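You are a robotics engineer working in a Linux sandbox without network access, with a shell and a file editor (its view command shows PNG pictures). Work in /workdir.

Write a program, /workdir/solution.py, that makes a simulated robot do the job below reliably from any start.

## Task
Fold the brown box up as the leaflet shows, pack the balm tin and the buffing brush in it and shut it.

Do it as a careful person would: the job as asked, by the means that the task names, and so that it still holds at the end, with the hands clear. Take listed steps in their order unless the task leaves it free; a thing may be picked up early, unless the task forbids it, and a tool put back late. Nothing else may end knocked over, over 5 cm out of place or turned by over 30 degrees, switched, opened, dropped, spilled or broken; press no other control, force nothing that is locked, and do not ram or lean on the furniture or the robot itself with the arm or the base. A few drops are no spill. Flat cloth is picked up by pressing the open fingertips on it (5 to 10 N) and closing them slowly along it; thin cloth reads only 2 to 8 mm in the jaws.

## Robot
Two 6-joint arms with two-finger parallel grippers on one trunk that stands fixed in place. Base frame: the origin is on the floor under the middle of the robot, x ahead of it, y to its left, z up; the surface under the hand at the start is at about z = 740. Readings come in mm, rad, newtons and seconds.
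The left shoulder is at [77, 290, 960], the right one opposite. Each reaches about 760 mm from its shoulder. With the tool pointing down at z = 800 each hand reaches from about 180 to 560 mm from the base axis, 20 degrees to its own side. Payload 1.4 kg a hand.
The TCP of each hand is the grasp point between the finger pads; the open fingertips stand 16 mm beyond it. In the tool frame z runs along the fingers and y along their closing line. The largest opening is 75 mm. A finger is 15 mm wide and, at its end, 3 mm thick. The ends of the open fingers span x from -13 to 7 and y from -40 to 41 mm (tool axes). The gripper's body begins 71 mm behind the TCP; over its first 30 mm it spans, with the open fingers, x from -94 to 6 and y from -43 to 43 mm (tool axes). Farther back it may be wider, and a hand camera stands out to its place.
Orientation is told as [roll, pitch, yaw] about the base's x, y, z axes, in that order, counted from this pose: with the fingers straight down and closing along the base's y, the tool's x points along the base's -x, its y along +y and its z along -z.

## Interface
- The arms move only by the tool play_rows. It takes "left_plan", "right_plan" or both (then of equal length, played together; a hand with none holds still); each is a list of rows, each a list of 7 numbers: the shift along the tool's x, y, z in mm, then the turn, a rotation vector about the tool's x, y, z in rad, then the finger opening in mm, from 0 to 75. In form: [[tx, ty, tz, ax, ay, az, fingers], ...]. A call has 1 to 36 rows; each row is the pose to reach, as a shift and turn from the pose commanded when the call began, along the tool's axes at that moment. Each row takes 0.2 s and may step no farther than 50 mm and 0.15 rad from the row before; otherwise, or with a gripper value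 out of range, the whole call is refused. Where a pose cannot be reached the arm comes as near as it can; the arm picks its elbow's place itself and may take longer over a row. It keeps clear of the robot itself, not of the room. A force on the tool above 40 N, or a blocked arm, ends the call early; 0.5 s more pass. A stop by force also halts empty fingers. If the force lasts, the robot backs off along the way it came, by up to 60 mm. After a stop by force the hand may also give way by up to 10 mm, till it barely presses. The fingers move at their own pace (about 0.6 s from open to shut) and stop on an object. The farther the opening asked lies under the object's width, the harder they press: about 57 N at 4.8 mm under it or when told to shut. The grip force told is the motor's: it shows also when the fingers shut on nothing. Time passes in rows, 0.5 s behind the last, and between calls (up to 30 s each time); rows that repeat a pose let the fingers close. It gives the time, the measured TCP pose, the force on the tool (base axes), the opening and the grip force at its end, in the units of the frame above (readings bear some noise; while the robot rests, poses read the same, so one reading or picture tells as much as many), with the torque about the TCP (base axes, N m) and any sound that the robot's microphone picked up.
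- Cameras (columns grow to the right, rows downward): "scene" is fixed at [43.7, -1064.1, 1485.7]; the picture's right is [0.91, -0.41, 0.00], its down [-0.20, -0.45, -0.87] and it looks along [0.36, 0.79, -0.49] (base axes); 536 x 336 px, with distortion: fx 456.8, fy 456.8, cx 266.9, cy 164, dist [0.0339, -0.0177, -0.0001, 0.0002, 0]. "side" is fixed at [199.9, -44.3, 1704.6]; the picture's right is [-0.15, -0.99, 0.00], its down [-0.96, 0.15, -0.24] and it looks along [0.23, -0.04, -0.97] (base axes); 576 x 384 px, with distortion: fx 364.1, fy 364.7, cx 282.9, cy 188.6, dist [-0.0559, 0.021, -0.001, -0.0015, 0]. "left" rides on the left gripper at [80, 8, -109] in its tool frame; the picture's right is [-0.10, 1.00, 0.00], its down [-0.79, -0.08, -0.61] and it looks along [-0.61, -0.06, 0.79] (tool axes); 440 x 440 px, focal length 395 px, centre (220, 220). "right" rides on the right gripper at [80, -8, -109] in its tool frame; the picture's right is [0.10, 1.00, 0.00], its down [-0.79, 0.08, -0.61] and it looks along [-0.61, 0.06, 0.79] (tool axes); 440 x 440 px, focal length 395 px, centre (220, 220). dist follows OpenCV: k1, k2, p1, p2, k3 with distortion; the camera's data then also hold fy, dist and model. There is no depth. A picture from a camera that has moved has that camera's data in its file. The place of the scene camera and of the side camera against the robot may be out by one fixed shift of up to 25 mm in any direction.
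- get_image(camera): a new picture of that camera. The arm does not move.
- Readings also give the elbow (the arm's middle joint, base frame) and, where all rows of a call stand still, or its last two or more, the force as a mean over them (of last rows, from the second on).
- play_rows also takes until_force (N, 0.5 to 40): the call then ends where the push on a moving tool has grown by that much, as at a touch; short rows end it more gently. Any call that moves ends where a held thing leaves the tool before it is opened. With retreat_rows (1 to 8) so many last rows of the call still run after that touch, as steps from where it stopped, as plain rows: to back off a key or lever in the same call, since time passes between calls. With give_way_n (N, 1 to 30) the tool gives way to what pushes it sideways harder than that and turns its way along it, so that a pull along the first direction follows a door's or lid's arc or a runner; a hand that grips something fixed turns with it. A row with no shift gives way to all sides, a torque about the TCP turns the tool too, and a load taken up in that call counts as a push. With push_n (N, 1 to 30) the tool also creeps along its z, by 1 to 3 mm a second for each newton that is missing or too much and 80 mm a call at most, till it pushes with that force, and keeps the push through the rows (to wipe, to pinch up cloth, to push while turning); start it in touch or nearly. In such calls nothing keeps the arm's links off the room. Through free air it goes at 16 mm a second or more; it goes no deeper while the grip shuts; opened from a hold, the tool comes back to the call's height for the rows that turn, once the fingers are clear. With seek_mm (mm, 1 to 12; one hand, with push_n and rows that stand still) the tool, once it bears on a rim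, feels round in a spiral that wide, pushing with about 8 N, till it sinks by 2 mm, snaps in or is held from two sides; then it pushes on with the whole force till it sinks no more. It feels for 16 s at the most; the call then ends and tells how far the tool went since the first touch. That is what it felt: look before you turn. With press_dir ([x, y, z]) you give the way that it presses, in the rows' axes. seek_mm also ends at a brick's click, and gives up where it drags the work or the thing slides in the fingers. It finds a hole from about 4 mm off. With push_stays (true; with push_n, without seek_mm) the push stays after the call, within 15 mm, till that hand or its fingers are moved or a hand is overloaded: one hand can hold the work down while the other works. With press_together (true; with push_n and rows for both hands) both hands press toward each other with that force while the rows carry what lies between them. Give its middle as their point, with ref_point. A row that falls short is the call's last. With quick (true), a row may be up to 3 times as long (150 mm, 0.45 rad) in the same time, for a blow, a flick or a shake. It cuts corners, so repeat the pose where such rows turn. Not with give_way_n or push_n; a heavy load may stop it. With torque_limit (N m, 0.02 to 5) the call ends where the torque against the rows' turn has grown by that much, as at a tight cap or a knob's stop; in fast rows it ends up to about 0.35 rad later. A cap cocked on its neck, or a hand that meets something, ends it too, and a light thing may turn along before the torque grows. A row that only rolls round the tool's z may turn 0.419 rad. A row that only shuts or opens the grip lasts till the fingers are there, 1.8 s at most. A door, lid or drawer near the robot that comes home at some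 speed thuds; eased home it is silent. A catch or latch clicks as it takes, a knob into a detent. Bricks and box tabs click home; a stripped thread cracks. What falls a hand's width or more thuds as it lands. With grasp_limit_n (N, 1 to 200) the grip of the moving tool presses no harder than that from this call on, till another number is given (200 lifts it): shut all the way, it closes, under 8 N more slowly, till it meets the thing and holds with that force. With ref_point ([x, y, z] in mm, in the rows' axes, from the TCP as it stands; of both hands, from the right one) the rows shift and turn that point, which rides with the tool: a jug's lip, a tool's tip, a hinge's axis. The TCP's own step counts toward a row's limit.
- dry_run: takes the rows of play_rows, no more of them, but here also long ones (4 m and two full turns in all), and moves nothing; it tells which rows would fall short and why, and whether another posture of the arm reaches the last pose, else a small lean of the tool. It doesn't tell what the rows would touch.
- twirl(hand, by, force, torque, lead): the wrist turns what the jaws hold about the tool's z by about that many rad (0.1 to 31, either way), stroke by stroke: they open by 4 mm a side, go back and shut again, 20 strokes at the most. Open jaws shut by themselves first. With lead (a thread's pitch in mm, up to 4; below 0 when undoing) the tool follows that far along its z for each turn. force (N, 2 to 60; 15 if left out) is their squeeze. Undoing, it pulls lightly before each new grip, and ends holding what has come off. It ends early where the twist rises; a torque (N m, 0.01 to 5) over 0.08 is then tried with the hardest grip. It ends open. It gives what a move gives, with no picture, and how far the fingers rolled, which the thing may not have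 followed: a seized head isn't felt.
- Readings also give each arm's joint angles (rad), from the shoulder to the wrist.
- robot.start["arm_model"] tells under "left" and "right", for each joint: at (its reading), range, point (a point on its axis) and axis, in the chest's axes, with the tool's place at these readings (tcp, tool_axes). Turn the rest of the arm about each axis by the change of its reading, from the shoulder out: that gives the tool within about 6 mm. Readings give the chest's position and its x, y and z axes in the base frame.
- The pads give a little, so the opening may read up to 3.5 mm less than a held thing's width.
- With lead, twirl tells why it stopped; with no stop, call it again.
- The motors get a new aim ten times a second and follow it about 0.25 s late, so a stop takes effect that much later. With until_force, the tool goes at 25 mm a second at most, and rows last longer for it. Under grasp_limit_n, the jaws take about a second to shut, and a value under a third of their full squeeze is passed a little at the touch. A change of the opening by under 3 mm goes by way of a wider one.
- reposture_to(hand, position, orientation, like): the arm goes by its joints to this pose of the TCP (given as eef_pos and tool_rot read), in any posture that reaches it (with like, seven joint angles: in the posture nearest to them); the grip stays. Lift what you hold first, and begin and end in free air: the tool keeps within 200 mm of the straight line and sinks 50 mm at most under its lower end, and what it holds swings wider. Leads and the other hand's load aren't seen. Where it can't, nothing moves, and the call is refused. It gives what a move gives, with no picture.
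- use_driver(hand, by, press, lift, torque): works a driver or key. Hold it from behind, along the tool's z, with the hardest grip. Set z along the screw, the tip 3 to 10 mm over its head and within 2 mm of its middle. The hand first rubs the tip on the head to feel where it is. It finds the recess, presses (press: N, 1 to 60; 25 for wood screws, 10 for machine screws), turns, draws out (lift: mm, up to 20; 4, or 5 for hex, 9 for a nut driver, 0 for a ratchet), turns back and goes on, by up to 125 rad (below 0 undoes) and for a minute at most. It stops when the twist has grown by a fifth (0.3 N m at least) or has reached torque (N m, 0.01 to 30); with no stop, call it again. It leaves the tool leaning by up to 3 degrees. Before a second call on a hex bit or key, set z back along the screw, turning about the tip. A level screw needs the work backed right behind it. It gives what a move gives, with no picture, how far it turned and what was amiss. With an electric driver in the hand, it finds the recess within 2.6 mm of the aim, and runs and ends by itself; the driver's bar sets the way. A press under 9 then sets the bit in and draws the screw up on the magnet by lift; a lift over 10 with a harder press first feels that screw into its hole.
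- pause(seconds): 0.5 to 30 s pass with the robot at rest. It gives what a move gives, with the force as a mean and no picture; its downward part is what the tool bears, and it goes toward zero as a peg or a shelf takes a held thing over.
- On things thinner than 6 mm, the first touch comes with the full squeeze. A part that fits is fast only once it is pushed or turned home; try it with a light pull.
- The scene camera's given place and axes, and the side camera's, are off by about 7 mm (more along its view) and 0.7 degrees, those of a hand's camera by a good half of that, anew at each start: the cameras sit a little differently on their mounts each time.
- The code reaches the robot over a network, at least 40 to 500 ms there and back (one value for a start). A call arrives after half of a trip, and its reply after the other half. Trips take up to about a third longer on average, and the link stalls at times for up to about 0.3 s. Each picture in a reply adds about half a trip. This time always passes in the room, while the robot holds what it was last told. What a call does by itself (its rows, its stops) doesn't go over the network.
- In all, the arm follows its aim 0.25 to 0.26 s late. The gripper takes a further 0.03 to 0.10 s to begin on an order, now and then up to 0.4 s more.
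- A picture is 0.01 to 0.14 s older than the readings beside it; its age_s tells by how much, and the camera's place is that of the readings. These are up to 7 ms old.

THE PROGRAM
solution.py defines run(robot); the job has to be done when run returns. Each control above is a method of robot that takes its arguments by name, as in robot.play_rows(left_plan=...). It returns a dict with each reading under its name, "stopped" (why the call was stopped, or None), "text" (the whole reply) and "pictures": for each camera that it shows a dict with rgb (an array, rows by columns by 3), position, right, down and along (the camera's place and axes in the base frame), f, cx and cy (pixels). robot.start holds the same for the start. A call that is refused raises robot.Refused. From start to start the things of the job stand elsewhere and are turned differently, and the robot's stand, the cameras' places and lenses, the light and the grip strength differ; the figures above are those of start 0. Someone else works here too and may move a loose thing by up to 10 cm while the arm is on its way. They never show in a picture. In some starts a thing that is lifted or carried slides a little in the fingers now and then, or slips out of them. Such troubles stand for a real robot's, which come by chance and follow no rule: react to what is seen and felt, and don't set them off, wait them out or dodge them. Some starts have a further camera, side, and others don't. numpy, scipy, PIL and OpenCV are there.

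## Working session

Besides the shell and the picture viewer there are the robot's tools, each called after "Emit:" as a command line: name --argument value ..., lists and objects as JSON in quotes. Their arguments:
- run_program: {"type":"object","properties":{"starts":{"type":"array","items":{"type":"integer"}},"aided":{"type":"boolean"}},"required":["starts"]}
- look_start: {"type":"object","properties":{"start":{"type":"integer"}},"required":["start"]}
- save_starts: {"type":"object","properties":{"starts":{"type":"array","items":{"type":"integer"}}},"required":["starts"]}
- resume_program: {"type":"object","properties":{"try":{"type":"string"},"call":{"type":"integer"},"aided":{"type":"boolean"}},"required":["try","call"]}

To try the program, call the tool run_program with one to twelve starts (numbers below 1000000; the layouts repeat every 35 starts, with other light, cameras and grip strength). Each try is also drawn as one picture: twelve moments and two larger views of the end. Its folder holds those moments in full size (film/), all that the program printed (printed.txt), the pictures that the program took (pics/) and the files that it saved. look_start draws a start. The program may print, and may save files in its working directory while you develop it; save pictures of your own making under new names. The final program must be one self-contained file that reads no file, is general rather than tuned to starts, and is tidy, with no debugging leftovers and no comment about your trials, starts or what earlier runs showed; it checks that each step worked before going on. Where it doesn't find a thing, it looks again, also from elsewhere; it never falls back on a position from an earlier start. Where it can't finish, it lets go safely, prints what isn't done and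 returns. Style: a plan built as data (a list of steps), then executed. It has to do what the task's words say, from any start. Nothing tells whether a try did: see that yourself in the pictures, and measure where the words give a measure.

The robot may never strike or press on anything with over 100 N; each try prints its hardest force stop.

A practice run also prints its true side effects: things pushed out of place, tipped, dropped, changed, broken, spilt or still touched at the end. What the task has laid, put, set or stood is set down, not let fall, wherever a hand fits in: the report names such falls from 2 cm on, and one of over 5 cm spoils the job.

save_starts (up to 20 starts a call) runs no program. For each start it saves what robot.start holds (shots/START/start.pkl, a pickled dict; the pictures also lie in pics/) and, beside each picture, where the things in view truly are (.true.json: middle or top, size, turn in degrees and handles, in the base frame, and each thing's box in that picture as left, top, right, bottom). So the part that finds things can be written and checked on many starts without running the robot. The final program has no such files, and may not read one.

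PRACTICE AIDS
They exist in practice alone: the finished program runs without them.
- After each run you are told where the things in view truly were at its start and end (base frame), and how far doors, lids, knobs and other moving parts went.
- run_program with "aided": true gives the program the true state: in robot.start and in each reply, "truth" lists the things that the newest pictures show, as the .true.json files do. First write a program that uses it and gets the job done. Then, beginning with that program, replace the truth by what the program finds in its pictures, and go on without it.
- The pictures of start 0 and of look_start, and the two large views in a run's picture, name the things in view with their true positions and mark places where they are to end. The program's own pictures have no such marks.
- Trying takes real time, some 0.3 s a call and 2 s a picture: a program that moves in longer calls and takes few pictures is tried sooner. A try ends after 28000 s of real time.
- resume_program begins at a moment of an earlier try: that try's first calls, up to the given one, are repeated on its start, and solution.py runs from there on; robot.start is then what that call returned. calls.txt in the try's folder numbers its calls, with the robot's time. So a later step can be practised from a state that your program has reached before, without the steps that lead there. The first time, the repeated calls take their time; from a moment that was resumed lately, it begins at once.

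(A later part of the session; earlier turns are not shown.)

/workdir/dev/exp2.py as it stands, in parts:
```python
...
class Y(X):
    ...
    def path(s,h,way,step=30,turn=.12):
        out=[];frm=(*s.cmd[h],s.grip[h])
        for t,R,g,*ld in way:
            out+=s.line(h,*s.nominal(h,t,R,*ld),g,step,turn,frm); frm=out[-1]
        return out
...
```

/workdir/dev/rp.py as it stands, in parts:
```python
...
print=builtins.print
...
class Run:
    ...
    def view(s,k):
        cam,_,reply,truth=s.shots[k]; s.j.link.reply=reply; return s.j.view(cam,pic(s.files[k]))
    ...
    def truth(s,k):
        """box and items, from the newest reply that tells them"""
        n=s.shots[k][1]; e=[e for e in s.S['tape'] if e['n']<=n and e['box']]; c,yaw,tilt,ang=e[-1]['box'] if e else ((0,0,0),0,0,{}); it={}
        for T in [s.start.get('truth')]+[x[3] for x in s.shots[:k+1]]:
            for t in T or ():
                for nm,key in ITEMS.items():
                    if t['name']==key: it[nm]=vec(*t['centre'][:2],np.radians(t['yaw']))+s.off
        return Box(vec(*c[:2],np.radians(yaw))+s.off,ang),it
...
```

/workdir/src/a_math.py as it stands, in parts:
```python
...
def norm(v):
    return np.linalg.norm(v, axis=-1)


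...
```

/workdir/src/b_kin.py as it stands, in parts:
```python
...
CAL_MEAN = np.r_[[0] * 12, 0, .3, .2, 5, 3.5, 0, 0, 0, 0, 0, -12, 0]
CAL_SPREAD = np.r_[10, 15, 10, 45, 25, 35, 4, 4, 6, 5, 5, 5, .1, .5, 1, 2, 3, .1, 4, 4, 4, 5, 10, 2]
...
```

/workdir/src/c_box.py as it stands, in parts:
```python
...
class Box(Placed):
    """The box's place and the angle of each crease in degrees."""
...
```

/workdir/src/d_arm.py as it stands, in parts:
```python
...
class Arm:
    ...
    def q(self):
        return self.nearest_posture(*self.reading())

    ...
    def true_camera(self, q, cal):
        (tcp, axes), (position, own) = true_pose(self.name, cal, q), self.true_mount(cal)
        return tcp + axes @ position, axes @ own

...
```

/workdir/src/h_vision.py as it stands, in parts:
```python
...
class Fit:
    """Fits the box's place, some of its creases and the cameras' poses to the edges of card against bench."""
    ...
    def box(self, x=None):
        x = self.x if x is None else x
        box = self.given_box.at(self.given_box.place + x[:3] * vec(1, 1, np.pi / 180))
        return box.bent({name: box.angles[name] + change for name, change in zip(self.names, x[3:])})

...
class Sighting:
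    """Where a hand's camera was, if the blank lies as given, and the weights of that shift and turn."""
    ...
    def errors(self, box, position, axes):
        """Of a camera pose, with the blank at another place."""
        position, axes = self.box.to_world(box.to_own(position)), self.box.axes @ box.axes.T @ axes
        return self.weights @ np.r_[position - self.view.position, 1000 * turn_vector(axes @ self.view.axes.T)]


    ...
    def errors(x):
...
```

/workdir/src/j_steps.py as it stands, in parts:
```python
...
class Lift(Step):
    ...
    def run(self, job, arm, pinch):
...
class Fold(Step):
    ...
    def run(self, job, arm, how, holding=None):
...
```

```bash
cd /workdir && cat dev/x.py dev/resume.py dev/f1.py; cat dev/rp.py; cat tools/tr.py
```

```text
import pickle, builtins, traceback, time, inspect, zlib, base64
np.set_printoptions(precision=2,suppress=True,linewidth=200)
_LOG=[]
def print(*a): _LOG.append(re.sub(r' \(the readings.*|: the force on the tool passed its limit|stopped in |\(\w+ hand\)','',' '.join(str(x) for x in a)))
TN={n:'brown box '+{'flap':'lid flap','right wing':'right lid wing','left wing':'left lid wing'}.get(n,n) for n in PANELS if n!='base' and 'tab' not in n}
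ORDER=['right side','left side','right front ear','left front ear','right back ear','left back ear','front wall','wall top','inner wall','back wall','lid','right wing','left wing','flap']
ITEMS={'tin':'balm tin','brush':'buffing brush'}
def known(*a): return Box((0,0,0),dict(zip(ORDER,a)))
def show(box): return f'{box.place[:2].round(0)} {round(np.degrees(wrap(box.place[2])))} '+' '.join(str(round(box.angles[n]))+(' |' if i in(1,5,8,10) else '') for i,n in enumerate(ORDER))
def _traced(cls):
    old=cls.run
    def run(self,job,arm,*a):
        print(self.title.replace('the ','').replace(' off table',''),arm.name[0].upper(),'%.1f/%.1f'%(_C[0].score,_C[0].value) if _C else ''); return old(self,job,arm,*a)
    cls.run=run
_C=[]
for _c in Step.__subclasses__(): _traced(_c)
_bc=best_choices
def best_choices(teams,room,places,tries=2):
    r=_bc(teams,room,places,tries)
    if tries==8: _C[:]=[r[0]] if not _C or _C[0].value<r[0].value or getattr(_C[0],'t',0)!=len(_LOG) else _C; _C[0].t=len(_LOG)
    return r
_fl=Routes.first_leg
def _first_leg(s,goal):
    h,m,p=_fl(s,goal); print('slide',h.name,getattr(m,'name','press')+str(getattr(m,'slope','') or ''),'to',p[-1,:2].round(0),round(np.degrees(wrap(p[-1,2]))),'goal',s.places[goal,:2].round(0),round(np.degrees(wrap(s.places[goal,2]))),'cost',round(s.costs[goal]),'of',len(s.places)); return h,m,p
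Routes.first_leg=_first_leg
_sa=Job.set_aside
def _set_aside(s,item,arm,grasp,place): print('set the',item.name,arm.name,item.place[:2].round(),'to',place[:2].round()); _sa(s,item,arm,grasp,place)
Job.set_aside=_set_aside
class Counting:
    def __init__(s,robot): s.robot=robot; s.start=robot.start; s.Refused=robot.Refused; s.n=0; s.shots=[]; s.truth={t['name']:t for t in robot.start.get('truth',[])}; s.last=robot.start; s.fresh=set(s.truth); s.tape=[]; s.job=None
    def __getattr__(s,k):
        def f(**a):
            r=getattr(s.robot,k)(**a); s.n+=1
            if k!='get_image': s.last=r; s.fresh=set()
            T={t['name']:t for t in r.get('truth',[])}; s.truth.update(T); s.fresh|=set(T)
            if k=='get_image': s.shots.append((a['camera'],s.n,{q:v for q,v in s.last.items() if q not in('pictures','truth','arm_model')},r.get('truth')))
            else:
                b=s.truth.get('brown box'); fr=inspect.currentframe().f_back; who=[]
                while fr and len(who)<9: who.append(fr.f_code.co_name); fr=fr.f_back
                s.tape.append(dict(n=s.n,k=k,a={q:(len(v) if 'plan' in q else v) for q,v in a.items()},r={q:v for q,v in r.items() if q not in('pictures','truth','arm_model')},who=[w for w in who if w not in('call','play','follow','main','complete','<module>','_split_play')],
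                    box=b and (b['centre'],b['yaw'],b.get('tilt',0),{n:s.truth[t]['now'] for n,t in TN.items() if t in s.truth}),items={n:s.truth[t]['centre'] for n,t in ITEMS.items() if t in s.truth},log=len(_LOG)))
            return r
        return f
_play=Arm.play
SPLIT=[0]
def _split_play(s,rows,carrying=False,**o):
    rows=subdivided(s.aim,rows,46.); n=SPLIT[0] or 999
    for i in range(0,len(rows),n):
        try: _play(s,rows[i:i+n],carrying,**o)
        finally:
            if getattr(s.link.robot,'tape',None) and isinstance(s.link.robot.tape,list): s.link.robot.tape[-1]['aim']=rows[i:i+n][-1]
Arm.play=_split_play
RESUME={}
def restore(j):
    k=min(RESUME,key=lambda t:abs(t-j.link.reply['time'])); S=pickle.loads(zlib.decompress(base64.b64decode(RESUME[k]))); j.tag=S['tag']
    for h,a in j.arms.items(): a.cal=S['cal'][h]; a.mount=S['mount'][h]
    j.scene_twist=S['twist']; j.off=S['off']; j.bench=Room(*S['room']); j.mapped=True; j.box=Box(*S['box'][1:]); j.link.clicks=S['clicks']; j.parked=S['parked']
    for n,(_,p,k) in S['items'].items(): j.items[n].place,j.items[n].packed=p,k
    if j.link.robot.truth: j.set_box(j.true_box())
    print('resumed',j.tag,show(j.box))
Link.calls=property(lambda s:s.robot.n)
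class X(Job):
    FIX=False
    def __init__(s,robot): super().__init__(robot); s.t0=time.process_time(); s.off=0*UP; s.records=[]
    def true_box(s):
        r=s.link.robot; T=r.truth; b=s.box.bent({n:T[k]['now'] for n,k in TN.items() if k in r.fresh})
        return b.at(vec(*T['brown box']['centre'][:2],np.radians(T['brown box']['yaw']))+s.off) if 'brown box' in r.fresh else b
    def errors(s,small=False):
        t=s.true_box(); d=t.to_own(s.box.origin)[:2]; dy=np.degrees(wrap(s.box.place[2]-t.place[2])); e={n:round(s.box.angles[n]-t.angles[n]) for n in ORDER if abs(s.box.angles[n]-t.angles[n])>4.5}
        o=f'd{d.round().astype(int)}{dy:+.0f}' if norm(d)>2.5 or abs(dy)>1.3 else ''
        if e and not small: o+=' '+' '.join(f'{"".join(w[0] for w in n.split())}{v:+d}' for n,v in e.items())
        T=s.link.robot.truth
        if T.get('brown box',{}).get('tilt'): o+=f' tilt{T["brown box"]["tilt"]}'
        for n,k in ITEMS.items():
            it=s.items[n]
            if k in s.link.robot.fresh and not small and (it.place is None or norm(it.place[:2]-s.off[:2]-T[k]['centre'][:2])>8): o+=f' {n} {None if it.place is None else (it.place[:2]-T[k]["centre"][:2]).round()}'
        return t,o,norm(d)>8 or abs(dy)>4 or any(abs(v)>12 for v in e.values())
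    def survey(s):
        super().survey()
        if 'brown box' in s.link.robot.truth:
            b=s.link.robot.truth['brown box']; s.off=s.box.place-vec(*b['centre'][:2],np.radians(b['yaw'])); s.off[2]=wrap(s.off[2]); print('survey off',s.off*vec(1,1,57.3),s.errors()[1],'calls',s.link.calls)
    def record(s,kind,watched,f):
        rec=dict(kind=kind,watched=watched,box=s.box,items=copy.deepcopy(s.items),first=len(s.link.robot.shots),parked=set(s.parked),call=s.link.calls); s.records.append(rec)
        try: f()
        finally: rec.update(last=len(s.link.robot.shots),got=s.box,after=(s.link.calls,s.link.reply['time'],copy.deepcopy(_plain(s.items)),set(s.parked),s.link.clicks),true=s.true_box() if s.link.robot.truth else None)
    def look(s,watched=()):
        s.record('look',watched,lambda:Job.look(s,watched)); o=''
        if s.link.robot.truth:
            t,o,bad=s.errors()
            if bad and s.FIX: o+=' FIXED'; s.set_box(t)
        r=s.records[-1]; print(f' #{len(s.records)-1} c{s.link.calls}',show(s.box),'ck%d'%s.link.clicks if s.link.clicks else '','x%d'%((r['last']-r['first'])//2) if r['last']-r['first']>2 else '','!'+o if o else '')
    def glance(s,arm):
        s.record('glance',(),lambda:Job.glance(s,arm))
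        if s.link.robot.truth:
            t,o,bad=s.errors(True)
            if o: print(f'   glance #{len(s.records)-1}',o)
    def note(s,l,arm=None,*names):
        b=s.true_box(); o=f'{l} t{s.link.reply["time"]:.0f}'
        if arm: o+=f' tip {b.to_own(arm.now().tip).round(0)} F {(arm.force@b.axes).round(0)} g {arm.gap}'
        print(o,[round(b.angles[k]) for n in names for k in creases(n,0)],s.link.clicks)
def _plain(x):
    if isinstance(x,Box): return ('box',x.place,x.angles)
    if isinstance(x,Item): return ('item',x.place,x.packed)
    if isinstance(x,dict): return {k:_plain(v) for k,v in x.items()}
    if isinstance(x,list): return [_plain(v) for v in x]
    return x
def run(robot):
    j=X(Counting(robot)); j.store={}
    try: main(j,j.arms['left'],j.arms['right'])
    except Exception as e: print(repr(e),[(f.name,f.lineno) for f in traceback.extract_tb(e.__traceback__)],[l for l in j.link.reply['text'].split('\n') if 'short' in l]); builtins.print('ERR')
    j.store.update(tape=j.link.robot.tape,log=_LOG,shots=j.link.robot.shots,records=_plain(j.records),start={k:v for k,v in robot.start.items() if k!='pictures'},cal={h:a.cal for h,a in j.arms.items()},mount={h:a.mount for h,a in j.arms.items()},twist=j.scene_twist,off=j.off,room=j.bench and (j.bench.top,j.bench.low,j.bench.tall))
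    print('end t',j.link.reply['time'],'cpu',round(time.process_time()-j.t0))
    open('log.txt','w').write('\n'.join(_LOG)); pickle.dump(j.store,open('store.pkl','wb'))
def quick(j):
    """stored survey; the truth stands in for the pictures"""
    r=j.link.reply; k=min(RESUME,key=lambda t:abs(t-sum(r['left_eef_pos'])-3*sum(r['right_eef_pos']))); S=pickle.loads(zlib.decompress(base64.b64decode(RESUME[k])))
    for h,a in j.arms.items(): a.cal=S['cal'][h]; a.mount=S['mount'][h]
    j.scene_twist=S['twist']; j.off=S['off']; j.bench=Room(*S['room']); j.mapped=True; j.box=Box((0,0,0)); blind(j); j.glance(None); print('survey stored',S['tag'])
def blind(j):
    def glance(arm):
        T=j.link.robot.truth; b=Box(vec(*T['brown box']['centre'][:2],np.radians(T['brown box']['yaw']))+j.off,{n:T[k]['now'] for n,k in TN.items() if k in T})
        old=j.box; j.box=b if arm is None else old.at(b.place)
        for n,k in ITEMS.items():
            if k in T: j.items[n].place=vec(*T[k]['centre'][:2],np.radians(T[k]['yaw']))+j.off
    def look(watched=()):
        j.link.wait(.5); glance(None); j.box=j.box.relaxed(); print(f' c{j.link.calls}',show(j.box),'ck%d'%j.link.clicks if j.link.clicks else '')
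        j.records.append(dict(kind='look',call=j.link.calls-1,got=j.box,items=copy.deepcopy(j.items),parked=set(j.parked),after=(j.link.calls,j.link.reply['time'],copy.deepcopy(_plain(j.items)),set(j.parked),j.link.clicks)))
    j.glance=glance; j.look=look; j.glance_at=lambda arm,item:None; j.glance_at_box=lambda arm:glance(arm) if not j.carried else None
def main(j,L,R):
    j.survey()
    for title,chains in PLAN: j.complete(chains)
    j.withdraw()
import sys,glob,json,os
exec(''.join(open(f).read() for f in sorted(glob.glob('/workdir/src/*.py'))+['/workdir/dev/x.py']))
print=builtins.print
from PIL import Image
sys.path.insert(0,'/workdir/tools'); from mont import mont
def pic(path):
    d=json.load(open(path[:-4]+'.json')); d['rgb']=np.array(Image.open(path).convert('RGB')); return d
class Run:
    class Refused(Exception): pass
    def __init__(s,run):
        s.dir=glob.glob(f'/workdir/runs/{run}')[0]; S=s.S=pickle.load(open(s.dir+'/store.pkl','rb'))
        s.files=[f for f in sorted(glob.glob(s.dir+'/pics/*.png'),key=lambda f:int(os.path.basename(f).split('_')[0])) if '/000_' not in f]
        s.shots=S['shots']; s.start=dict(S['start']); s.start['pictures']={c:pic(f'{s.dir}/pics/000_{c}.png') for c in('left','right','scene')}
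        j=s.j=Job(s); s.records=S['records']; s.off=S['off']
        if S['room']:
            for h,a in j.arms.items(): a.cal=S['cal'][h]
            j.scene_twist=S['twist']; j.bench=Room(*S['room']); j.mapped=True
    def view(s,k):
        cam,_,reply,truth=s.shots[k]; s.j.link.reply=reply; return s.j.view(cam,pic(s.files[k]))
    def rgb(s,k): return cv2.imread(s.files[k])
    def state(s,r,key='box'):
        s.j.box=Box(*r[key][1:])
        for n,(_,p,k) in r['items'].items(): s.j.items[n].place,s.j.items[n].packed=p,k
    def truth(s,k):
        """box and items, from the newest reply that tells them"""
        n=s.shots[k][1]; e=[e for e in s.S['tape'] if e['n']<=n and e['box']]; c,yaw,tilt,ang=e[-1]['box'] if e else ((0,0,0),0,0,{}); it={}
        for T in [s.start.get('truth')]+[x[3] for x in s.shots[:k+1]]:
            for t in T or ():
                for nm,key in ITEMS.items():
                    if t['name']==key: it[nm]=vec(*t['centre'][:2],np.radians(t['yaw']))+s.off
        return Box(vec(*c[:2],np.radians(yaw))+s.off,ang),it
    def solo(s):
        """numbers of the shots that belong to no record"""
        used={k for r in s.records for k in range(r['first'],r['last'])}
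        return [k for k in range(s.records[0]['first'],len(s.shots)) if k not in used]
def draw(im,v,pts,c=(0,255,255),closed=True): cv2.polylines(im,[np.int32(v.project(pts)*16)],closed,c,1,cv2.LINE_AA,4); return im
def wire(im,v,box,c=(0,255,255)):
    f=box.folds()
    for n,p in PANELS.items(): draw(im,v,box.to_world(p.outline@f[n][0].T+f[n][1]),c)
    return im
"""troubles and repeated steps of a run"""
import sys,glob,re,collections
for d in sorted(glob.glob(f'/workdir/runs/{sys.argv[1]}*')):
    try: L=open(d+'/log.txt').read().split('\n')
    except OSError: continue
    c='0'; out=[]; steps=collections.Counter()
    for l in L:
        m=re.match(r' (?:#\d+ )?c(\d+)',l)
        if m: c=m[1]
        m=re.match(r'(lift|fold|roll|press|raise|pack|shut|slide|set) ?([a-z ]*)',l)
        if m: steps[m[1]+(' '+''.join(w[0] for w in m[2].split()) if m[1] in('lift','fold','pack') else '')]+=1
        if l.startswith(('While','On the','Trouble')) or 'Error' in l:
            l=re.sub(r'While about to (\w+) the (.*?)( off the table| over| home)?: ',lambda m:m[1]+' '+''.join(w[0] for w in m[2].split())+':',l)
            l=re.sub(r'the (\w)\w+ arm stopped \(',lambda m:m[1].upper()+' ',l); l=re.sub(r'\w+ hand out of reach.*?\(row \d+: the arm |the |row \d+ at ','',l); out.append(f'c{c} '+l[:70].rstrip('.'))
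    print(d.split('start')[1],'|',' '.join(f'{k}×{v}' for k,v in steps.items() if v>1),'|','; '.join(out))
```

```bash
cd /workdir && head -c 3500 runs/088_start62/log.txt; echo; for s in 45 47 48 49 51 52 54 56 57 58 59 62; do grep -h "survey" runs/088_start$s/log.txt; done; cat src/b_kin.py | sed -n 1,164p
```

```text
survey off [-6.46 -1.96 -0.94]  calls 55
lift right side R 1.0/1.0
   glance #0 d[6 2]+0
 #1 c72 [ 431. -321.] 10 16 1 | -1 0 0 0 | 0 0 0 | 0 0 | 0 0 0   !d[ 6 -1]+1
lift right side R 0.8/0.8
   glance #2 d[5 1]+1
 #3 c88 [ 426. -322.] 10 24 1 | -1 0 0 0 | 0 0 1 | 0 0 | 0 0 0   !d[ 6 -3]+1
lift left side R 0.3/0.3
   glance #4 d[6 3]+1
 #5 c102 [ 405. -332.] 7 24 6 | -1 0 0 0 | 0 0 0 | 0 0 | 0 0 0   !d[ 3 -4]+0
lift left side R 0.3/0.3
   glance #6 d[5 4]+0
 #7 c117 [ 399. -326.] 6 23 17 | 0 0 0 0 | 0 0 0 | 0 0 | 0 0 0   !d[4 4]-0
lift left side R 0.6/0.4
   glance #8 d[ 0 -3]-0
 #9 c132 [ 396. -332.] 5 23 23 | -1 0 1 0 | 0 1 1 | 0 0 | 0 1 0   !d[ 7 -1]+0
set the tin right [305.  65.] to [ 560. -540.]
 #10 c149 [ 392. -336.] 5 24 22 | 0 0 1 1 | 0 1 1 | 0 0 | 0 1 0   !d[ 4 -5]+0
set the brush right [278. -52.] to [ 650. -450.]
 #11 c165 [ 398. -333.] 2 26 23 | 0 0 1 1 | 0 1 1 | 0 0 | 0 1 0   !d[ 5 -1]+1
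set the brush right [ 642. -450.] to [ 680. -540.]
 #12 c186 [ 399. -335.] 2 26 24 | 0 1 1 1 | 1 1 2 | 1 0 | 1 2 0  x2 !d[ 6 -3]+1
slide right press to [ 424. -335.] 2 goal [ 424. -285.] 92 cost 1956 of 2306
   glance #13 d[-3  1]+1
 #14 c200 [ 429. -335.] 2 24 24 | 0 0 1 1 | 0 1 1 | 1 0 | 1 2 0   !d[ 5 -2]+0
slide right left side57 to [ 429. -235.] 112 goal [ 429. -235.] 112 cost 964 of 2392
While about to fold the right side: the fingers missed the left side.
 #16 c211 [ 437. -336.] 3 24 22 | 0 0 1 1 | 0 1 1 | 0 0 | 1 2 0   !d[ 3 -4]+0
slide right left side57 to [ 437. -286.] 103 goal [ 437. -286.] 103 cost 919 of 2750
   glance #17 d[-1 -3]+0
While about to fold the right side: the fingers missed the left side.
 #18 c222 [ 446. -336.] 5 25 21 | -1 0 1 2 | 0 0 1 | 0 0 | 1 2 0   !d[-2 -6]+1
lift left side R 0.5/0.3
   glance #19 d[6 2]+0
 #20 c238 [ 447. -333.] 4 25 26 | -1 0 1 2 | 0 0 1 | 0 0 | 1 2 0   !d[7 1]-0
slide right left side57 to [ 422. -358.] 94 goal [ 422. -358.] 94 cost 904 of 2637
While about to fold the right side: the fingers missed the left side.
 #22 c249 [ 457. -329.] 5 22 26 | -1 0 1 2 | 0 0 1 | 0 0 | 1 2 0   !d[6 3]-0
slide right left side46 to [ 432. -304.] 95 goal [ 432. -304.] 95 cost 811 of 2628
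   glance #23 d[-3 -1]-0
While about to fold the right side: the fingers missed the left side.
 #24 c260 [ 461. -338.] 6 24 21 | 0 1 1 2 | 0 0 1 | 0 0 | 0 3 0   !d[ 2 -7]+1
slide right left side46 to [ 436. -338.] 86 goal [ 436. -338.] 86 cost 823 of 3181
   glance #25 d[-3 -1]+0
 #26 c274 [ 449. -325.] 85 28 42 | -1 0 1 2 | 0 0 1 | 2 1 | 1 3 0   !d[-3 -7]+1
fold left side R 1.0/0.8
   glance #27 d[-6  2]-1
While about to fold the left side: the fingers missed the left side.
 #28 c285 [ 448. -300.] 87 28 42 | -1 1 1 1 | 0 0 1 | 1 0 | 0 3 0   !d[ 3 -4]+0
fold left side R 1.0/0.8
While about to fold the left side: the box has moved.
 #30 c293 [ 447. -308.] 88 28 42 | 0 -1 1 2 | 0 0 0 | 1 0 | 0 3 0   !d[-5 -4]+0
fold left side R 1.0/0.7
   glance #31 d[-7  2]-1
 #32 c309 [ 450. -291.] 89 28 44 | -1 0 1 1 | 0 0 0 | 2 0 | 0 4 0   !d[-2 -4]+1
fold left side R 1.0/0.8
   glance #33 d[-6  1]-1
 #34 c324 [ 458. -298.] 86 28 82 | -1 -2 2 -1 | 0 0 0 | 0 0 | 0 3 0   !d[-5 -3]+1
fold right side R 1.0/0.8
While about to fold the right side: the fingers missed the right side.
 #36 c335 [ 452. -311.] 86 20 85 | 1 -2 0 -1 | 0 0 0 | 1 0 | 1 2 0   !d[-6  2]+1
lift right side R 1.0/0.9
   glance #37 d[-5 -2]+1
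 #38 c351 [ 454. -310.] 86 29 84 | 1 -2 1 -1 | 0 0 0 | 0 0 | 2 1 0   !d[-6  0]+1
fold right side R 1.0/0.8
While about to fold the ri
survey off [-3.97 -9.7  -0.75]  calls 56
survey off [-2.89  1.37  0.12]  calls 55
survey off [ 1.22 -2.05 -0.32]  calls 55
survey off [-1.44  0.2   0.44]  calls 55
survey off [ 1.32 -2.64 -0.53]  calls 55
survey off [-0.75 -0.53  0.09]  calls 57
survey off [-1.43  3.47 -0.08]  calls 56
survey off [ 0.28 -3.69 -0.55]  calls 142
survey off [-4.49 -2.5  -0.45]  calls 57
survey off [-0.22  0.9  -0.12]  calls 99
survey off [ 1.51 -0.06 -0.33]  calls 56
survey off [-6.46 -1.96 -0.94]  calls 55
# ---------------------------------------------------------------- the arms' shape

SIDE = {'left': 1., 'right': -1.}
Q_LOW = vec(-2.583, -1.535, 0.45, -1.535, 0.035, -2.059)
Q_HIGH = vec(3.019, 2.059, 3.054, 1.535, 3.106, 2.059)
FLANGE_TO_TOOL = np.array([[0, 0, 1.], [0, 1, 0], [-1, 0, 0]])
WRIST_TO_TCP = vec(166.3, 0, -44)
UPPER_ARM, FOREARM, WRIST = vec(0, 0, 264), vec(245, 0, 60), vec(74, 0, 0)
TIP = vec(1, 0, 16)                              # between the fingers' ends, in tool axes
STIFFNESS = vec(300, 330, 220, 28, 17, 10)       # N m / rad, as the motors read it
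FLEX = vec(0, .5, 1, 5, 5, 0) / 1000             # rad / N m, which the motors don't read
SLAB_FRONT, SLAB_TOP = 170., 886.                # the plate that the arms stand on
ARM_BALLS = 15                                   # how many of an arm's balls lie before the hand's


def shoulder(hand):
    return vec(60, 300 * SIDE[hand], 960)


def chain(hand, q):
    """TCP, tool axes, and a point on each joint with its axis, for joint angles [..., 6]."""
    s = SIDE[hand]
    r1 = about(2, -s * q[..., 0])
    r2 = r1 @ about(1, q[..., 1])
    r3 = r2 @ about(1, q[..., 2] - np.pi / 2)
    r4 = r3 @ about(1, q[..., 3])
    r5 = r4 @ about(2, s * (q[..., 4] - np.pi / 2))
    r6 = r5 @ about(0, -s * q[..., 5])
    p2 = shoulder(hand) + 20 * r1[..., 0]
    p3 = p2 + r2 @ UPPER_ARM
    p4 = p3 + r3 @ FOREARM
    p5 = p4 + r4 @ WRIST
    points = np.stack([shoulder(hand) + 0 * p2, p2, p3, p4, p5, p5], -2)
    axes = np.stack([-s * r1[..., 2], r1[..., 1], r1[..., 1], r1[..., 1], s * r4[..., 2], -s * r5[..., 0]], -2)
    return p5 + r6 @ WRIST_TO_TCP, r6 @ FLANGE_TO_TOOL, points, axes


def elbow_angles(out, up):
    """Joints 2 and 3 that bring joint 4 so far out and up; NaN beyond the reach."""
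    l1, l2 = norm(UPPER_ARM), norm(FOREARM)
    c = (out ** 2 + up ** 2 - l1 ** 2 - l2 ** 2) / (2 * l1 * l2)
    bend = np.arccos(np.where(np.abs(c) <= 1, c, np.nan))
    return (np.arctan2(out, up) - np.arctan2(l2 * np.sin(bend), l1 + l2 * c),
            bend + np.arctan2(FOREARM[2], FOREARM[0]))


def solve(hand, tcp, axes):
    """Joint angles for TCP poses [..., 3], [..., 3, 3]."""
    s = SIDE[hand]
    flange = axes @ FLANGE_TO_TOOL.T
    w = tcp - flange @ WRIST_TO_TCP - shoulder(hand)
    heading = np.arctan2(w[..., 1], w[..., 0])
    m = about(2, -heading) @ flange
    swing = np.arcsin(np.clip(m[..., 1, 0], -1, 1))
    dip = np.arctan2(-m[..., 2, 0], m[..., 0, 0])
    roll = np.arctan2(-m[..., 1, 2], m[..., 1, 1])
    q2, q3 = elbow_angles(np.hypot(w[..., 0], w[..., 1]) - 20 - WRIST[0] * np.cos(dip),
                          w[..., 2] + WRIST[0] * np.sin(dip))
    return np.stack([-s * heading, q2, q3, dip - q2 - q3 + np.pi / 2, np.pi / 2 + s * swing, -s * roll], -1)


def solve_tip(hand, tip, axes):
    return solve(hand, tip - axes @ TIP, axes)


def joint_room(q):
    """The least distance of any joint from its ends, in rad."""
    return np.nan_to_num(np.minimum(q - Q_LOW, Q_HIGH - q).min(-1), nan=-9.)


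def raised(q, up, out):
    """The posture with the wrist carried up and out, and its own joints unchanged."""
    p = about(1, q[1]) @ (UPPER_ARM + about(1, q[2] - np.pi / 2) @ FOREARM)
    return np.r_[q[0], elbow_angles(p[0] + out, p[2] + up), q[3:]]


def pressing_aim(hand, q):
    """The direction in which soft joints have to be sent, so that the fingers press straight down."""
    tcp, axes, points, joint_axes = chain(hand, q)
    levers = np.cross(joint_axes, (tcp + axes @ TIP)[..., None, :] - points)
    aim = -((levers[..., 2] / STIFFNESS)[..., None] * levers).sum(-2)
    return aim / norm(aim)[..., None]


def gravity_torque(hand, q):
    tcp, axes, points, joint_axes = chain(hand, q)
    links = [(1.5, points[1:3].mean(0)), (1., points[2:4].mean(0)), (.45, points[3:5].mean(0)),
             (.4, points[4]), (.8, tcp + axes @ vec(-35, 0, -95))]
    torque = np.zeros(6)
    for last, (mass, centre) in enumerate(links, 2):
        torque[:last] += (joint_axes * np.cross(centre - points, -9.81e-3 * mass * UP)).sum(1)[:last]
    return torque


@functools.lru_cache(maxsize=None)
def tool_balls(hand, gap):
    """Balls (x, y, z, radius) in tool axes that fill the hand; the fingers' ends come last."""
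    y = 8 * SIDE[hand]
    rods = [((-44, 0, -170), (-44, 0, -95), 30, 4), ((85, y, -116), (85, y, -116), 22, 1),
            ((20, y, -118), (50, y, -118), 8, 2)]
    for x0, x1, out, z, radius, count in ((-88, -6, 30 - gap / 2, -72, 17, 4), (-92, -6, 14, -56, 14, 4),
                                          (-52, -3, 8, -32, 9, 4), (-22, 0, 3, -10, 6, 3), (1, 1, 1, 11, 4, 1)):
        for s in (-1, 1):
            rods.append(((x0, s * (gap / 2 + out), z), (x1, s * (gap / 2 + out), z), radius, count))
    return np.vstack([np.c_[np.linspace(a, b, count), np.full(count, radius)] for a, b, radius, count in rods])


def arm_balls(hand, q, gap=75.):
    """Centres [..., n, 3] and radii of balls that fill an arm and its hand, and the joints' points."""
    tcp, axes, points, joint_axes = chain(hand, q)
    j2, elbow, j4, j5 = (points[..., k, :] for k in (1, 2, 3, 4))
    motor = SIDE[hand] * joint_axes[..., 4, :]
    arm = [j2 + (elbow - j2) * t for t in np.linspace(.25, 1, 5)]
    arm += [elbow + (j4 - elbow) * t for t in np.linspace(.1, 1, 6)]
    arm += [(j4 + j5) / 2, j5, j5 + 50 * motor, j5 + 75 * motor]
    tool = tool_balls(hand, gap)
    centres = np.concatenate([np.stack(arm, -2), tcp[..., None, :] + tool[:, :3] @ np.swapaxes(axes, -1, -2)], -2)
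    return centres, np.r_[[43] * 5, [35] * 8, 38, 38, tool[:, 3]], points


def body_room(centres, radii, points):
    """Clearance in mm between an arm's hand and the robot's own plate, base and upper arm."""
    slab = np.hypot(np.maximum(centres[..., 0] - SLAB_FRONT, 0), np.maximum(centres[..., 2] - SLAB_TOP, 0)) - radii
    base, hand, size = points[..., 0, :], centres[..., ARM_BALLS - 4:, :], radii[ARM_BALLS - 4:]
    return np.minimum.reduce([slab.min(-1),
                              (to_segment(hand, base - 160 * UP, base) - size).min(-1) - 76,
                              (to_segment(hand, points[..., 1, :], points[..., 2, :]) - size).min(-1) - 56])


def mutual_room(a, a_radii, b, b_radii):
    """Clearance in mm between two sets of balls."""
    squared = (a * a).sum(-1)[..., None] + (b * b).sum(-1)[..., None, :] - 2 * a @ np.swapaxes(b, -1, -2)
    return (np.sqrt(np.maximum(squared, 0)) - a_radii[:, None] - b_radii).min((-1, -2))


# A calibration holds: joint offsets (mrad), the camera's shift (mm) and turn (mrad) on the hand,
# the joints' sag under gravity (mrad / N m), and the shift (mm) and turn (mrad) of the arm's foot.
CAL_MEAN = np.r_[[0] * 12, 0, .3, .2, 5, 3.5, 0, 0, 0, 0, 0, -12, 0]
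CAL_SPREAD = np.r_[10, 15, 10, 45, 25, 35, 4, 4, 6, 5, 5, 5, .1, .5, 1, 2, 3, .1, 4, 4, 4, 5, 10, 2]
JOINT_PLAY = vec(0, .7, 0, 2.2, 2.3, 1.5)        # mrad, taken up by the arm's weight


def true_angles(hand, cal, q):
    torque = gravity_torque(hand, q)
    return q + (cal[:6] + cal[12:18] * torque + JOINT_PLAY * np.tanh(torque / .1)) / 1000


def true_foot(hand, cal):
    """The arm's shoulder and lean. The readings are true at a hand that points down, whatever joint 4's offset."""
    return shoulder(hand) + cal[18:21] + .235 * cal[3] * EX, turn(cal[21:24] / 1000)


def true_pose(hand, cal, q):
    """Where the TCP truly is when the motors read q."""
    (tcp, axes), (foot, lean) = chain(hand, true_angles(hand, cal, q))[:2], true_foot(hand, cal)
    return foot + lean @ (tcp - shoulder(hand)), lean @ axes


def rough_readings(hand, cal, tip, axes):
    """What the motors read, but for the sag, when the fingers truly are at these poses."""
    foot, lean = true_foot(hand, cal)
    return solve_tip(hand, shoulder(hand) + (tip - foot) @ lean, lean.T @ axes) - cal[:6] / 1000
```

```bash
cd /workdir && cat src/d_arm.py
```

```text
# ---------------------------------------------------------------- moving the arms


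class Way:
    """A waypoint of the fingers' ends: place, tool axes, opening, and the force they are to exert at an offset."""

    def __init__(self, tip, axes, gap, force=0 * UP, offset=0 * UP):
        self.tip, self.axes, self.gap, self.force, self.offset = tip, axes, gap, force, offset

    def moved(self, shift=0 * UP, gap=None, force=0 * UP):
        return Way(self.tip + shift, self.axes, self.gap if gap is None else gap, force, self.offset)

    def back(self, distance, gap=None):
        return self.moved(-distance * self.axes[:, 2], gap)

    def on(self, thing):
        """From a thing's axes into the world's."""
        axes = thing.axes
        return Way(thing.to_world(self.tip), axes @ self.axes, self.gap, axes @ self.force, axes @ self.offset)

    def seen_from(self, thing):
        return Way(thing.to_own(self.tip), thing.axes.T @ self.axes, self.gap)

    def balls(self, hand):
        balls = tool_balls(hand, self.gap)
        return self.tip + (balls[:, :3] - TIP) @ self.axes.T, balls[:, 3]


def subdivided(start, rows, step):
    """Rows of (TCP, axes, opening), with more put in so that none is longer than step mm."""
    tcp, axes = start
    fine = []
    for goal, goal_axes, gap in rows:
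        spin = turn_vector(goal_axes @ axes.T)
        count = int(max(norm(goal - tcp) / step, norm(spin) / .14)) + 1
        fine += [(tcp + (goal - tcp) * t, turn(spin * t) @ axes, gap) for t in np.arange(1, count + 1) / count]
        tcp, axes = goal, goal_axes
    return fine


def camera_pose(picture):
    axes = np.c_[picture['right'], picture['down'], picture['along']]
    return vec(*picture['position']), Rotation.from_matrix(axes).as_matrix()


class Arm:
    def __init__(self, link, name):
        self.link, self.name = link, name
        self.cal = CAL_MEAN.copy()
        self.aim = self.reading()
        self.aim_gap = min(self.gap, 75.)
        position, axes = camera_pose(link.reply['pictures'].get(name) or link.picture(name))
        self.mount = (position - self.aim[0]) @ self.aim[1], self.aim[1].T @ axes

    def read(self, what):
        return np.array(self.link.reply[f'{self.name}_{what}'], float)

    def reading(self):
        return self.read('eef_pos'), Rotation.from_euler('xyz', self.read('tool_rot')).as_matrix() @ HAND_DOWN

    @property
    def gap(self):
        return float(self.read('finger_gap'))

    @property
    def force(self):
        return self.read('contact_force')

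    @property
    def q(self):
        return self.nearest_posture(*self.reading())

    def nearest_posture(self, tcp, axes):
        """A pose is told more finely than the joints' angles, but only these tell the posture for sure."""
        q, told = solve(self.name, tcp, axes), self.read('joint angles')[[0, 1, 3, 4, 5, 6]]
        return q if abs(q - told).max() < .1 else told

    def now(self):
        tcp, axes = true_pose(self.name, self.cal, self.q)
        return Way(tcp + axes @ TIP, axes, self.aim_gap)

    def posture_behind(self, position, axes):
        """The joint readings that go with a camera pose as the robot tells it."""
        axes = axes @ self.mount[1].T
        return self.nearest_posture(position - axes @ self.mount[0], axes)

    def true_mount(self, cal):
        return self.mount[0] + cal[6:9], turn(cal[9:12] / 1000) @ self.mount[1]

    def true_camera(self, q, cal):
        (tcp, axes), (position, own) = true_pose(self.name, cal, q), self.true_mount(cal)
        return tcp + axes @ position, axes @ own

    def balls(self):
        """Balls that fill the whole arm as it stands."""
        return arm_balls(self.name, true_angles(self.name, self.cal, self.q), round(self.gap))[:2]

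    def posture(self, way):
        """The joint angles to ask for, so that the fingers truly get to the waypoint and exert its force."""
        goal = way.tip - way.axes @ TIP
        tcp, axes = goal, way.axes
        for _ in range(3):
            q = solve(self.name, tcp, axes)
            if joint_room(q) < -.08:
                raise Trouble(f'a place is out of the {self.name} arm\'s reach')
            true_tcp, true_axes = true_pose(self.name, self.cal, q)
            tcp, axes = tcp + goal - true_tcp, way.axes @ true_axes.T @ axes
        _, _, points, joint_axes = chain(self.name, q)
        torque = (joint_axes * np.cross(way.tip + way.offset - points, way.force)).sum(1) / 1000
        return np.clip(q + torque * (1 / STIFFNESS + FLEX), Q_LOW + .002, Q_HIGH - .002)

    def play(self, rows, carrying=False, **options):
        """Runs rows of (TCP, axes, opening). Card that slips from between the fingers ends them only when carrying."""
        slips = 0
        while rows:
            rows = subdivided(self.aim, rows, 46.)
            part = rows[:36]
            tcp, axes = self.aim
            plan = [[*(axes.T @ (p - tcp)), *turn_vector(axes.T @ r), gap] for p, r, gap in part]
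            reply = self.link.call('play_rows', **{self.name + '_plan': np.array(plan, float).tolist()}, **options)
            self.aim, self.aim_gap = part[-1][:2], part[-1][2]
            slipped = re.search(r'row (\d+).*held thing left', reply['stopped'] or '')
            short = re.search('.*short by.*', reply['text'])
            if reply['stopped'] or short and norm(self.reading()[0] - self.aim[0]) > 25:
                self.aim, self.aim_gap = self.reading(), min(self.gap, 75.)
                slips += 1
                if carrying or not slipped or slips > 15:
                    raise Trouble(f'the {self.name} arm stopped ({reply["stopped"] or short[0]})')
            rows = rows[int(slipped[1]) - 1 if slipped else 36:]

    def follow(self, ways, step=30., **options):
        """Goes straight from waypoint to waypoint, by at most step mm a row."""
        rows = [(*chain(self.name, self.posture(way))[:2], way.gap) for way in ways]
        self.play(subdivided(self.aim, rows, step), **options)

    def track(self, ways, step=8., most=10.):
        """Goes from waypoint to waypoint, and makes up at each for what friction or a load left the hand short."""
        extra = 0 * UP
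        for way in ways:
            self.follow([way.moved(extra, force=way.force)] * 2, step)
            extra = np.clip(extra + way.tip - self.now().tip, -most, most)

    def swing(self, postures, gap, **options):
        """Goes from posture to posture by the joints."""
        rows = []
        for a, b in zip(postures, postures[1:]):
            for count in range(1, 200):
                tcp, axes = chain(self.name, np.linspace(a, b, count + 1))[:2]
                spin = turn_vector(axes[1:] @ np.swapaxes(axes[:-1], 1, 2))
                if norm(np.diff(tcp, axis=0)).max() < 42 and norm(spin).max() < .135:
                    break
            rows += [(p, r, gap) for p, r in zip(tcp[1:], axes[1:])]
        self.play(rows, **options)

    def grip(self, gap, rows=3, **options):
        self.play([(*self.aim, gap)] * rows, **options)

    def settle(self):
        """In free air: counts further moves from where the hand has got to."""
        self.aim = self.reading()

    def downward(self, force, plumb=False):
        """The options of a call that keeps pressing straight down. Unless plumb, it aims askew for the arm's give."""
        aim = -UP if plumb else pressing_aim(self.name, self.q)
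        return dict(push_n=-force * aim[2], press_dir=(self.aim[1].T @ aim).tolist())

    def hover(self, way, step=10., **options):
        """In free air: gets to a waypoint, and creeps on while friction leaves the hand aside of it."""
        for _ in range(4):
            self.follow([way] * 2, step, **options)
            self.settle()
            if norm((self.now().tip - way.tip) * vec(1, 1, .6)) < 2.5:
                break

    def land(self, way, force):
        """Sets the fingers down from just above, and presses."""
        self.hover(way.moved(8 * UP))
        self.follow([way.moved(3 * UP), way.moved(force=-UP * 3), way.moved(force=-UP * force * .5)])
        self.grip(way.gap, 8, **self.downward(force))

    def unload(self):
        """Stays in place, but stops pressing on whatever the hand bears on."""
        self.settle()
        if norm(self.force) > 9:
            way = self.now()
            self.follow([way.moved(force=self.force * part) for part in (.3, .6, .85)], step=10)
            self.settle()

    def rise(self, height):
        """Takes the hand up from whatever it bears on: straight, as far as the joints allow."""
        self.unload()
        way = self.now()
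        ways = [way.moved(part * UP) for part in np.arange(height, 0, -12)[::-1]]
        ways = list(itertools.takewhile(lambda up: joint_room(solve_tip(self.name, up.tip, up.axes)) > 0, ways))
        self.follow(ways, step=13)
        self.settle()
        rest = height - 12 * len(ways)
        for out in (0, -30, -60, 30) if rest > 0 else ():
            if joint_room(raised(self.q, rest, out)) > -.01:
                self.swing([self.q, raised(self.q, rest, out)], way.gap)
                self.settle()
                break


class Link:
    """The robot, its latest reply, and the number of clicks heard."""

    def __init__(self, robot):
        self.robot, self.reply = robot, robot.start
        self.clicks = 0

    def call(self, control, **arguments):
        try:
            self.reply = getattr(self.robot, control)(**arguments)
        except self.robot.Refused as refusal:
            raise Trouble(f'{control} was refused: {refusal}') from None
        self.clicks += sum(line.count('click') for line in self.reply['text'].splitlines() if 'heard' in line)
        return self.reply

    def wait(self, seconds):
        self.call('pause', seconds=seconds)

    def picture(self, camera):
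        return self.robot.get_image(camera=camera)['pictures'][camera]
```

```bash
cd /workdir && export OMP_NUM_THREADS=1 OPENBLAS_NUM_THREADS=1; cat > /tmp/c62.py <<'E'
import sys; sys.path.insert(0,'/workdir/dev')
from rp import *
R=Run('088_start62')
last=None
for e in R.S['tape'][:60]:
    if e['box'] and (last is None or e['box'][:2]!=last): print(e['n'],e['k'],e['box'][:3],e['items']); last=e['box'][:2]
for k,s in enumerate(R.shots[:32]):
    T={t['name']:t for t in s[3] or []}
    print(k,s[0],s[1],T.get('brown box',{}).get('centre'),T.get('brown box',{}).get('yaw'))
for h in R.S['cal']: print(h,((R.S['cal'][h]-CAL_MEAN)/CAL_SPREAD).round(1))
print(R.S['twist'])
E
python3 /tmp/c62.py
```

```text
1 play_rows ([424.0, -321.0, 741.0], 10.0, 0) {'tin': [308.0, 63.0, 752.0], 'brush': [290.0, -53.0, 754.0]}
64 play_rows ([425.0, -321.0, 741.0], 10.0, 0) {'tin': [308.0, 63.0, 752.0], 'brush': [290.0, -53.0, 754.0]}
65 play_rows ([426.0, -320.0, 741.0], 10.0, 0) {'tin': [308.0, 63.0, 752.0], 'brush': [290.0, -53.0, 754.0]}
66 pause ([431.0, -319.0, 741.0], 10.0, 0) {'tin': [308.0, 63.0, 752.0], 'brush': [290.0, -53.0, 754.0]}
80 play_rows ([433.0, -318.0, 741.0], 10.0, 0) {'tin': [308.0, 63.0, 752.0], 'brush': [290.0, -53.0, 754.0]}
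82 pause ([428.0, -318.0, 741.0], 10.0, 0) {'tin': [308.0, 63.0, 752.0], 'brush': [290.0, -53.0, 754.0]}
84 play_rows ([427.0, -318.0, 741.0], 10.0, 0) {'tin': [308.0, 63.0, 752.0], 'brush': [290.0, -53.0, 754.0]}
85 play_rows ([426.0, -318.0, 742.0], 10.0, 0) {'tin': [308.0, 63.0, 752.0], 'brush': [290.0, -53.0, 754.0]}
94 play_rows ([426.0, -317.0, 741.0], 10.0, 0) {'tin': [308.0, 63.0, 752.0], 'brush': [290.0, -53.0, 754.0]}
95 play_rows ([418.0, -322.0, 741.0], 9.0, 0) {'tin': [308.0, 63.0, 752.0], 'brush': [288.0, -53.0, 754.0]}
96 play_rows ([413.0, -323.0, 741.0], 9.0, 0) {'tin': [308.0, 63.0, 752.0], 'brush': [286.0, -52.0, 754.0]}
0 left 3 [424.0, -321.0, 741.0] 10.0
1 left 5 [424.0, -321.0, 741.0] 10.0
2 left 7 [424.0, -321.0, 741.0] 10.0
3 left 9 [424.0, -321.0, 741.0] 10.0
4 left 11 [424.0, -321.0, 741.0] 10.0
5 left 13 [424.0, -321.0, 741.0] 10.0
6 left 15 [424.0, -321.0, 741.0] 10.0
7 left 17 [424.0, -321.0, 741.0] 10.0
8 left 19 [424.0, -321.0, 741.0] 10.0
9 left 21 [424.0, -321.0, 741.0] 10.0
10 right 24 [424.0, -321.0, 741.0] 10.0
11 right 26 [424.0, -321.0, 741.0] 10.0
12 right 28 [424.0, -321.0, 741.0] 10.0
13 right 30 [424.0, -321.0, 741.0] 10.0
14 right 32 [424.0, -321.0, 741.0] 10.0
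15 right 34 [424.0, -321.0, 741.0] 10.0
16 right 36 [424.0, -321.0, 741.0] 10.0
17 right 38 [424.0, -321.0, 741.0] 10.0
18 right 40 [424.0, -321.0, 741.0] 10.0
19 right 42 [424.0, -321.0, 741.0] 10.0
20 scene 44 [424.0, -321.0, 741.0] 10.0
21 left 46 [424.0, -321.0, 741.0] 10.0
22 left 48 [424.0, -321.0, 741.0] 10.0
23 right 51 [424.0, -321.0, 741.0] 10.0
24 right 53 [424.0, -321.0, 741.0] 10.0
25 scene 55 [424.0, -321.0, 741.0] 10.0
26 right 57 [424.0, -321.0, 741.0] 10.0
27 scene 58 [424.0, -321.0, 741.0] 10.0
28 right 71 [431.0, -319.0, 741.0] 10.0
29 scene 72 [431.0, -319.0, 741.0] 10.0
30 right 74 [431.0, -319.0, 741.0] 10.0
31 scene 75 [431.0, -319.0, 741.0] 10.0
left [ 0.6  0.4  0.3  0.4 -0.3 -2.1  1.4  0.2 -0.9 -0.8 -1.6 -0.4  0.  -0.5 -0.3 -0.4  0.2 -0.   0.2  0.3 -0.1 -0.1  0.1 -0.1]
right [ 1.  -1.   1.3 -1.2  1.7  0.7  1.  -0.9 -1.8 -0.3  1.   0.2  0.   2.8 -0.3 -1.3 -0.2 -0.  -0.2 -0.3 -1.5  0.8 -0.1  0.2]
[ 0.52 -8.73 10.26 -3.32 -2.89 -3.8 ]
```

```bash
cd /workdir && export OMP_NUM_THREADS=1 OPENBLAS_NUM_THREADS=1; cat > /tmp/c62.py <<'E'
import sys; sys.path.insert(0,'/workdir/dev')
from rp import *
for name in sys.argv[1:]:
    R=Run('088_start'+name); j=R.j
    j.box=Box((0,0,0)); j.mapped=False
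    t,_=R.truth(0); box=t  # truth+off = survey's box
    print(name,'box',box.place, 'off',R.off)
    j.box=box
    for k in range(20):
        v=R.view(k)
        if v.camera=='scene': continue
        s=Sighting(v,box,(6,4,2)); arm=j.arms[v.camera]
        fit=Fit([v],box,[1e-3]*3,{},[(15,40)]).run((6,4,2))
        f2=Fit([v],box,(15,15,8),{},[(1e-3,1e-3)]).run((12,8,5,3))
        e=s.errors(box,*arm.true_camera(v.q,arm.cal))
        print(k,v.camera,v.q.round(1),'agree',fit.agreement,'err',norm(e).round(1),'boxshift',f2.x[:3].round(1))
E
python3 /tmp/c62.py 62 58
```

```text
62 box [ 417.54 -322.96    0.16] off [-6.46 -1.96 -0.02]
0 left [1.1 0.8 1.1 1.2 2.  0.7] agree (np.int64(68), np.int64(0)) err 1.3 boxshift [-1.  -0.2  0.1]
1 left [ 0.9  0.3  1.5  1.1  1.5 -0.4] agree (np.int64(162), np.int64(23)) err 1.0 boxshift [-0.4 -1.  -0. ]
2 left [0.4 0.6 1.7 1.  0.9 0.6] agree (np.int64(97), np.int64(22)) err 1.2 boxshift [-0.1 -0.8 -0. ]
3 left [0.8 0.6 1.2 1.1 1.2 1.8] agree (np.int64(96), np.int64(8)) err 1.3 boxshift [0.2 0.7 0.1]
4 left [1.2 0.2 1.9 0.7 1.6 1.9] agree (np.int64(122), np.int64(24)) err 1.7 boxshift [1.8 0.5 0.2]
5 left [ 0.8 -0.2  2.6 -0.2  1.3  1.9] agree (np.int64(100), np.int64(20)) err 1.4 boxshift [-0.7 -0.8 -0.2]
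6 left [ 0.8  0.8  1.1  1.3  1.3 -1.6] agree (np.int64(68), np.int64(2)) err 2.1 boxshift [-1.5 -0.5 -0.2]
7 left [ 1.2  0.8  1.1  0.6  1.6 -1.9] agree (np.int64(80), np.int64(0)) err 2.0 boxshift [0.9 1.7 0.1]
8 left [ 1.1  0.6  1.5  0.3  1.4 -1.8] agree (np.int64(89), np.int64(1)) err 3.0 boxshift [-1.9 -2.  -0.4]
9 left [ 0.8 -0.1  2.3  0.3  1.6 -1.8] agree (np.int64(127), np.int64(14)) err 2.1 boxshift [1.8 2.1 0.2]
10 right [-1.2 -0.2  2.4  1.1  0.8  1.3] agree (np.int64(123), np.int64(3)) err 3.0 boxshift [-0.4 -2.3 -0.2]
11 right [-0.6  0.2  1.6  1.4  1.3  1.5] agree (np.int64(109), np.int64(3)) err 1.9 boxshift [-0.3 -1.9 -0. ]
12 right [0.5 0.2 2.1 0.4 1.6 1.6] agree (np.int64(84), np.int64(0)) err 12.4 boxshift [-3.8 -9.7 -0.2]
13 right [-0.4 -0.5  2.7  0.4  1.7  1.2] agree (np.int64(82), np.int64(1)) err 2.4 boxshift [-1.5 -0.3  0.1]
14 right [ 1.1  0.9  1.1  1.4  2.3 -0.4] agree (np.int64(61), np.int64(0)) err 1.9 boxshift [ 1.8 -0.5  0.1]
15 right [-0.2  0.3  1.7  1.3  1.6 -1.8] agree (np.int64(103), np.int64(1)) err 9.5 boxshift [7.6 4.3 0.2]
16 right [-0.7 -0.6  2.7  0.6  1.3 -1.8] agree (np.int64(182), np.int64(0)) err 8.2 boxshift [10.1  2.7  0. ]
17 right [ 0.2  0.   2.4  0.   1.8 -1.5] agree (np.int64(77), np.int64(1)) err 2.6 boxshift [ 1.1  3.3 -0.2]
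18 right [ 0.7 -0.8  2.7  0.8  1.9 -1.3] agree (np.int64(126), np.int64(6)) err 4.2 boxshift [-0.8 -3.1 -0. ]
19 right [ 1.1  0.1  2.2  1.1  2.3 -1.8] agree (np.int64(102), np.int64(2)) err 2.4 boxshift [-0.9  1.7  0.2]
58 box [362.78 -74.1   -3.09] off [-0.22  0.9  -0.  ]
0 left [-0.1  0.6  1.7  1.4  0.8  0.8] agree (np.int64(78), np.int64(2)) err 2.0 boxshift [1.2 1.  0.2]
1 left [0.7 0.7 1.6 0.7 0.9 1.5] agree (np.int64(35), np.int64(2)) err 1.8 boxshift [ 0.4 -0.   0.3]
2 left [0.3 0.2 2.3 0.2 1.1 1.9] agree (np.int64(63), np.int64(0)) err 2.8 boxshift [2.9 0.2 0.1]
3 left [1.2 0.2 1.9 1.1 2.  1. ] agree (np.int64(106), np.int64(0)) err 1.1 boxshift [-0.3 -0.8 -0.1]
4 left [0.8 0.9 0.9 1.3 1.7 1.7] agree (np.int64(67), np.int64(0)) err 2.6 boxshift [-2.4 -2.4 -0.1]
5 left [ 0.4  0.3  1.6  1.3  1.5 -0.7] agree (np.int64(155), np.int64(2)) err 1.9 boxshift [ 0.5 -0.  -0.1]
6 left [ 0.6  0.9  1.   1.4  1.3 -1.5] agree (np.int64(68), np.int64(2)) err 3.2 boxshift [-1.6  1.2 -0.4]
7 left [ 1.2  0.9  1.   1.2  2.3 -1.1] agree (np.int64(101), np.int64(5)) err 2.4 boxshift [ 1.2 -0.1  0.2]
8 left [ 1.2  0.8  1.6 -0.1  1.8 -1.9] agree (np.int64(70), np.int64(0)) err 2.7 boxshift [-0.2 -2.5 -0.1]
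9 left [ 0.6 -0.7  2.8  0.3  1.6 -1.4] agree (np.int64(179), np.int64(1)) err 2.9 boxshift [-1.2  1.8  0. ]
10 right [-0.8 -0.1  2.7  0.2  0.8  1.1] agree (np.int64(61), np.int64(0)) err 1.5 boxshift [ 0.7 -0.5  0.2]
11 right [ 0.2 -0.4  2.3  1.   1.3  1.5] agree (np.int64(117), np.int64(1)) err 2.7 boxshift [-2.8 -1.1  0.1]
12 right [-0.6  0.3  1.7  1.4  1.3  1.7] agree (np.int64(63), np.int64(0)) err 1.2 boxshift [-0.2  0.9 -0. ]
13 right [0.7 0.7 1.2 1.1 1.2 1.6] agree (np.int64(115), np.int64(0)) err 2.4 boxshift [ 0.4  1.9 -0.1]
14 right [ 1.   0.1  2.5 -0.1  1.8  1.9] agree (np.int64(92), np.int64(0)) err 3.2 boxshift [ 1.7  1.8 -0.1]
15 right [ 0.6  0.8  0.9  1.3  1.4 -1.1] agree (np.int64(85), np.int64(3)) err 1.3 boxshift [-0.2  0.7  0.1]
16 right [-0.3  0.3  1.6  1.4  1.5 -1.7] agree (np.int64(172), np.int64(3)) err 2.5 boxshift [-0.6 -0.4  0.1]
17 right [ 0.7  0.2  2.2  0.5  2.2 -1.7] agree (np.int64(87), np.int64(0)) err 1.7 boxshift [ 0.4 -0.5 -0.1]
18 right [ 0.2 -0.6  2.8  0.3  1.4 -1.7] agree (np.int64(99), np.int64(11)) err 2.5 boxshift [ 0.1  2.9 -0. ]
19 right [ 1.3  0.8  1.2  1.4  2.3 -1.7] agree (np.int64(101), np.int64(0)) err 3.2 boxshift [-0.5 -0.6  0.1]
```

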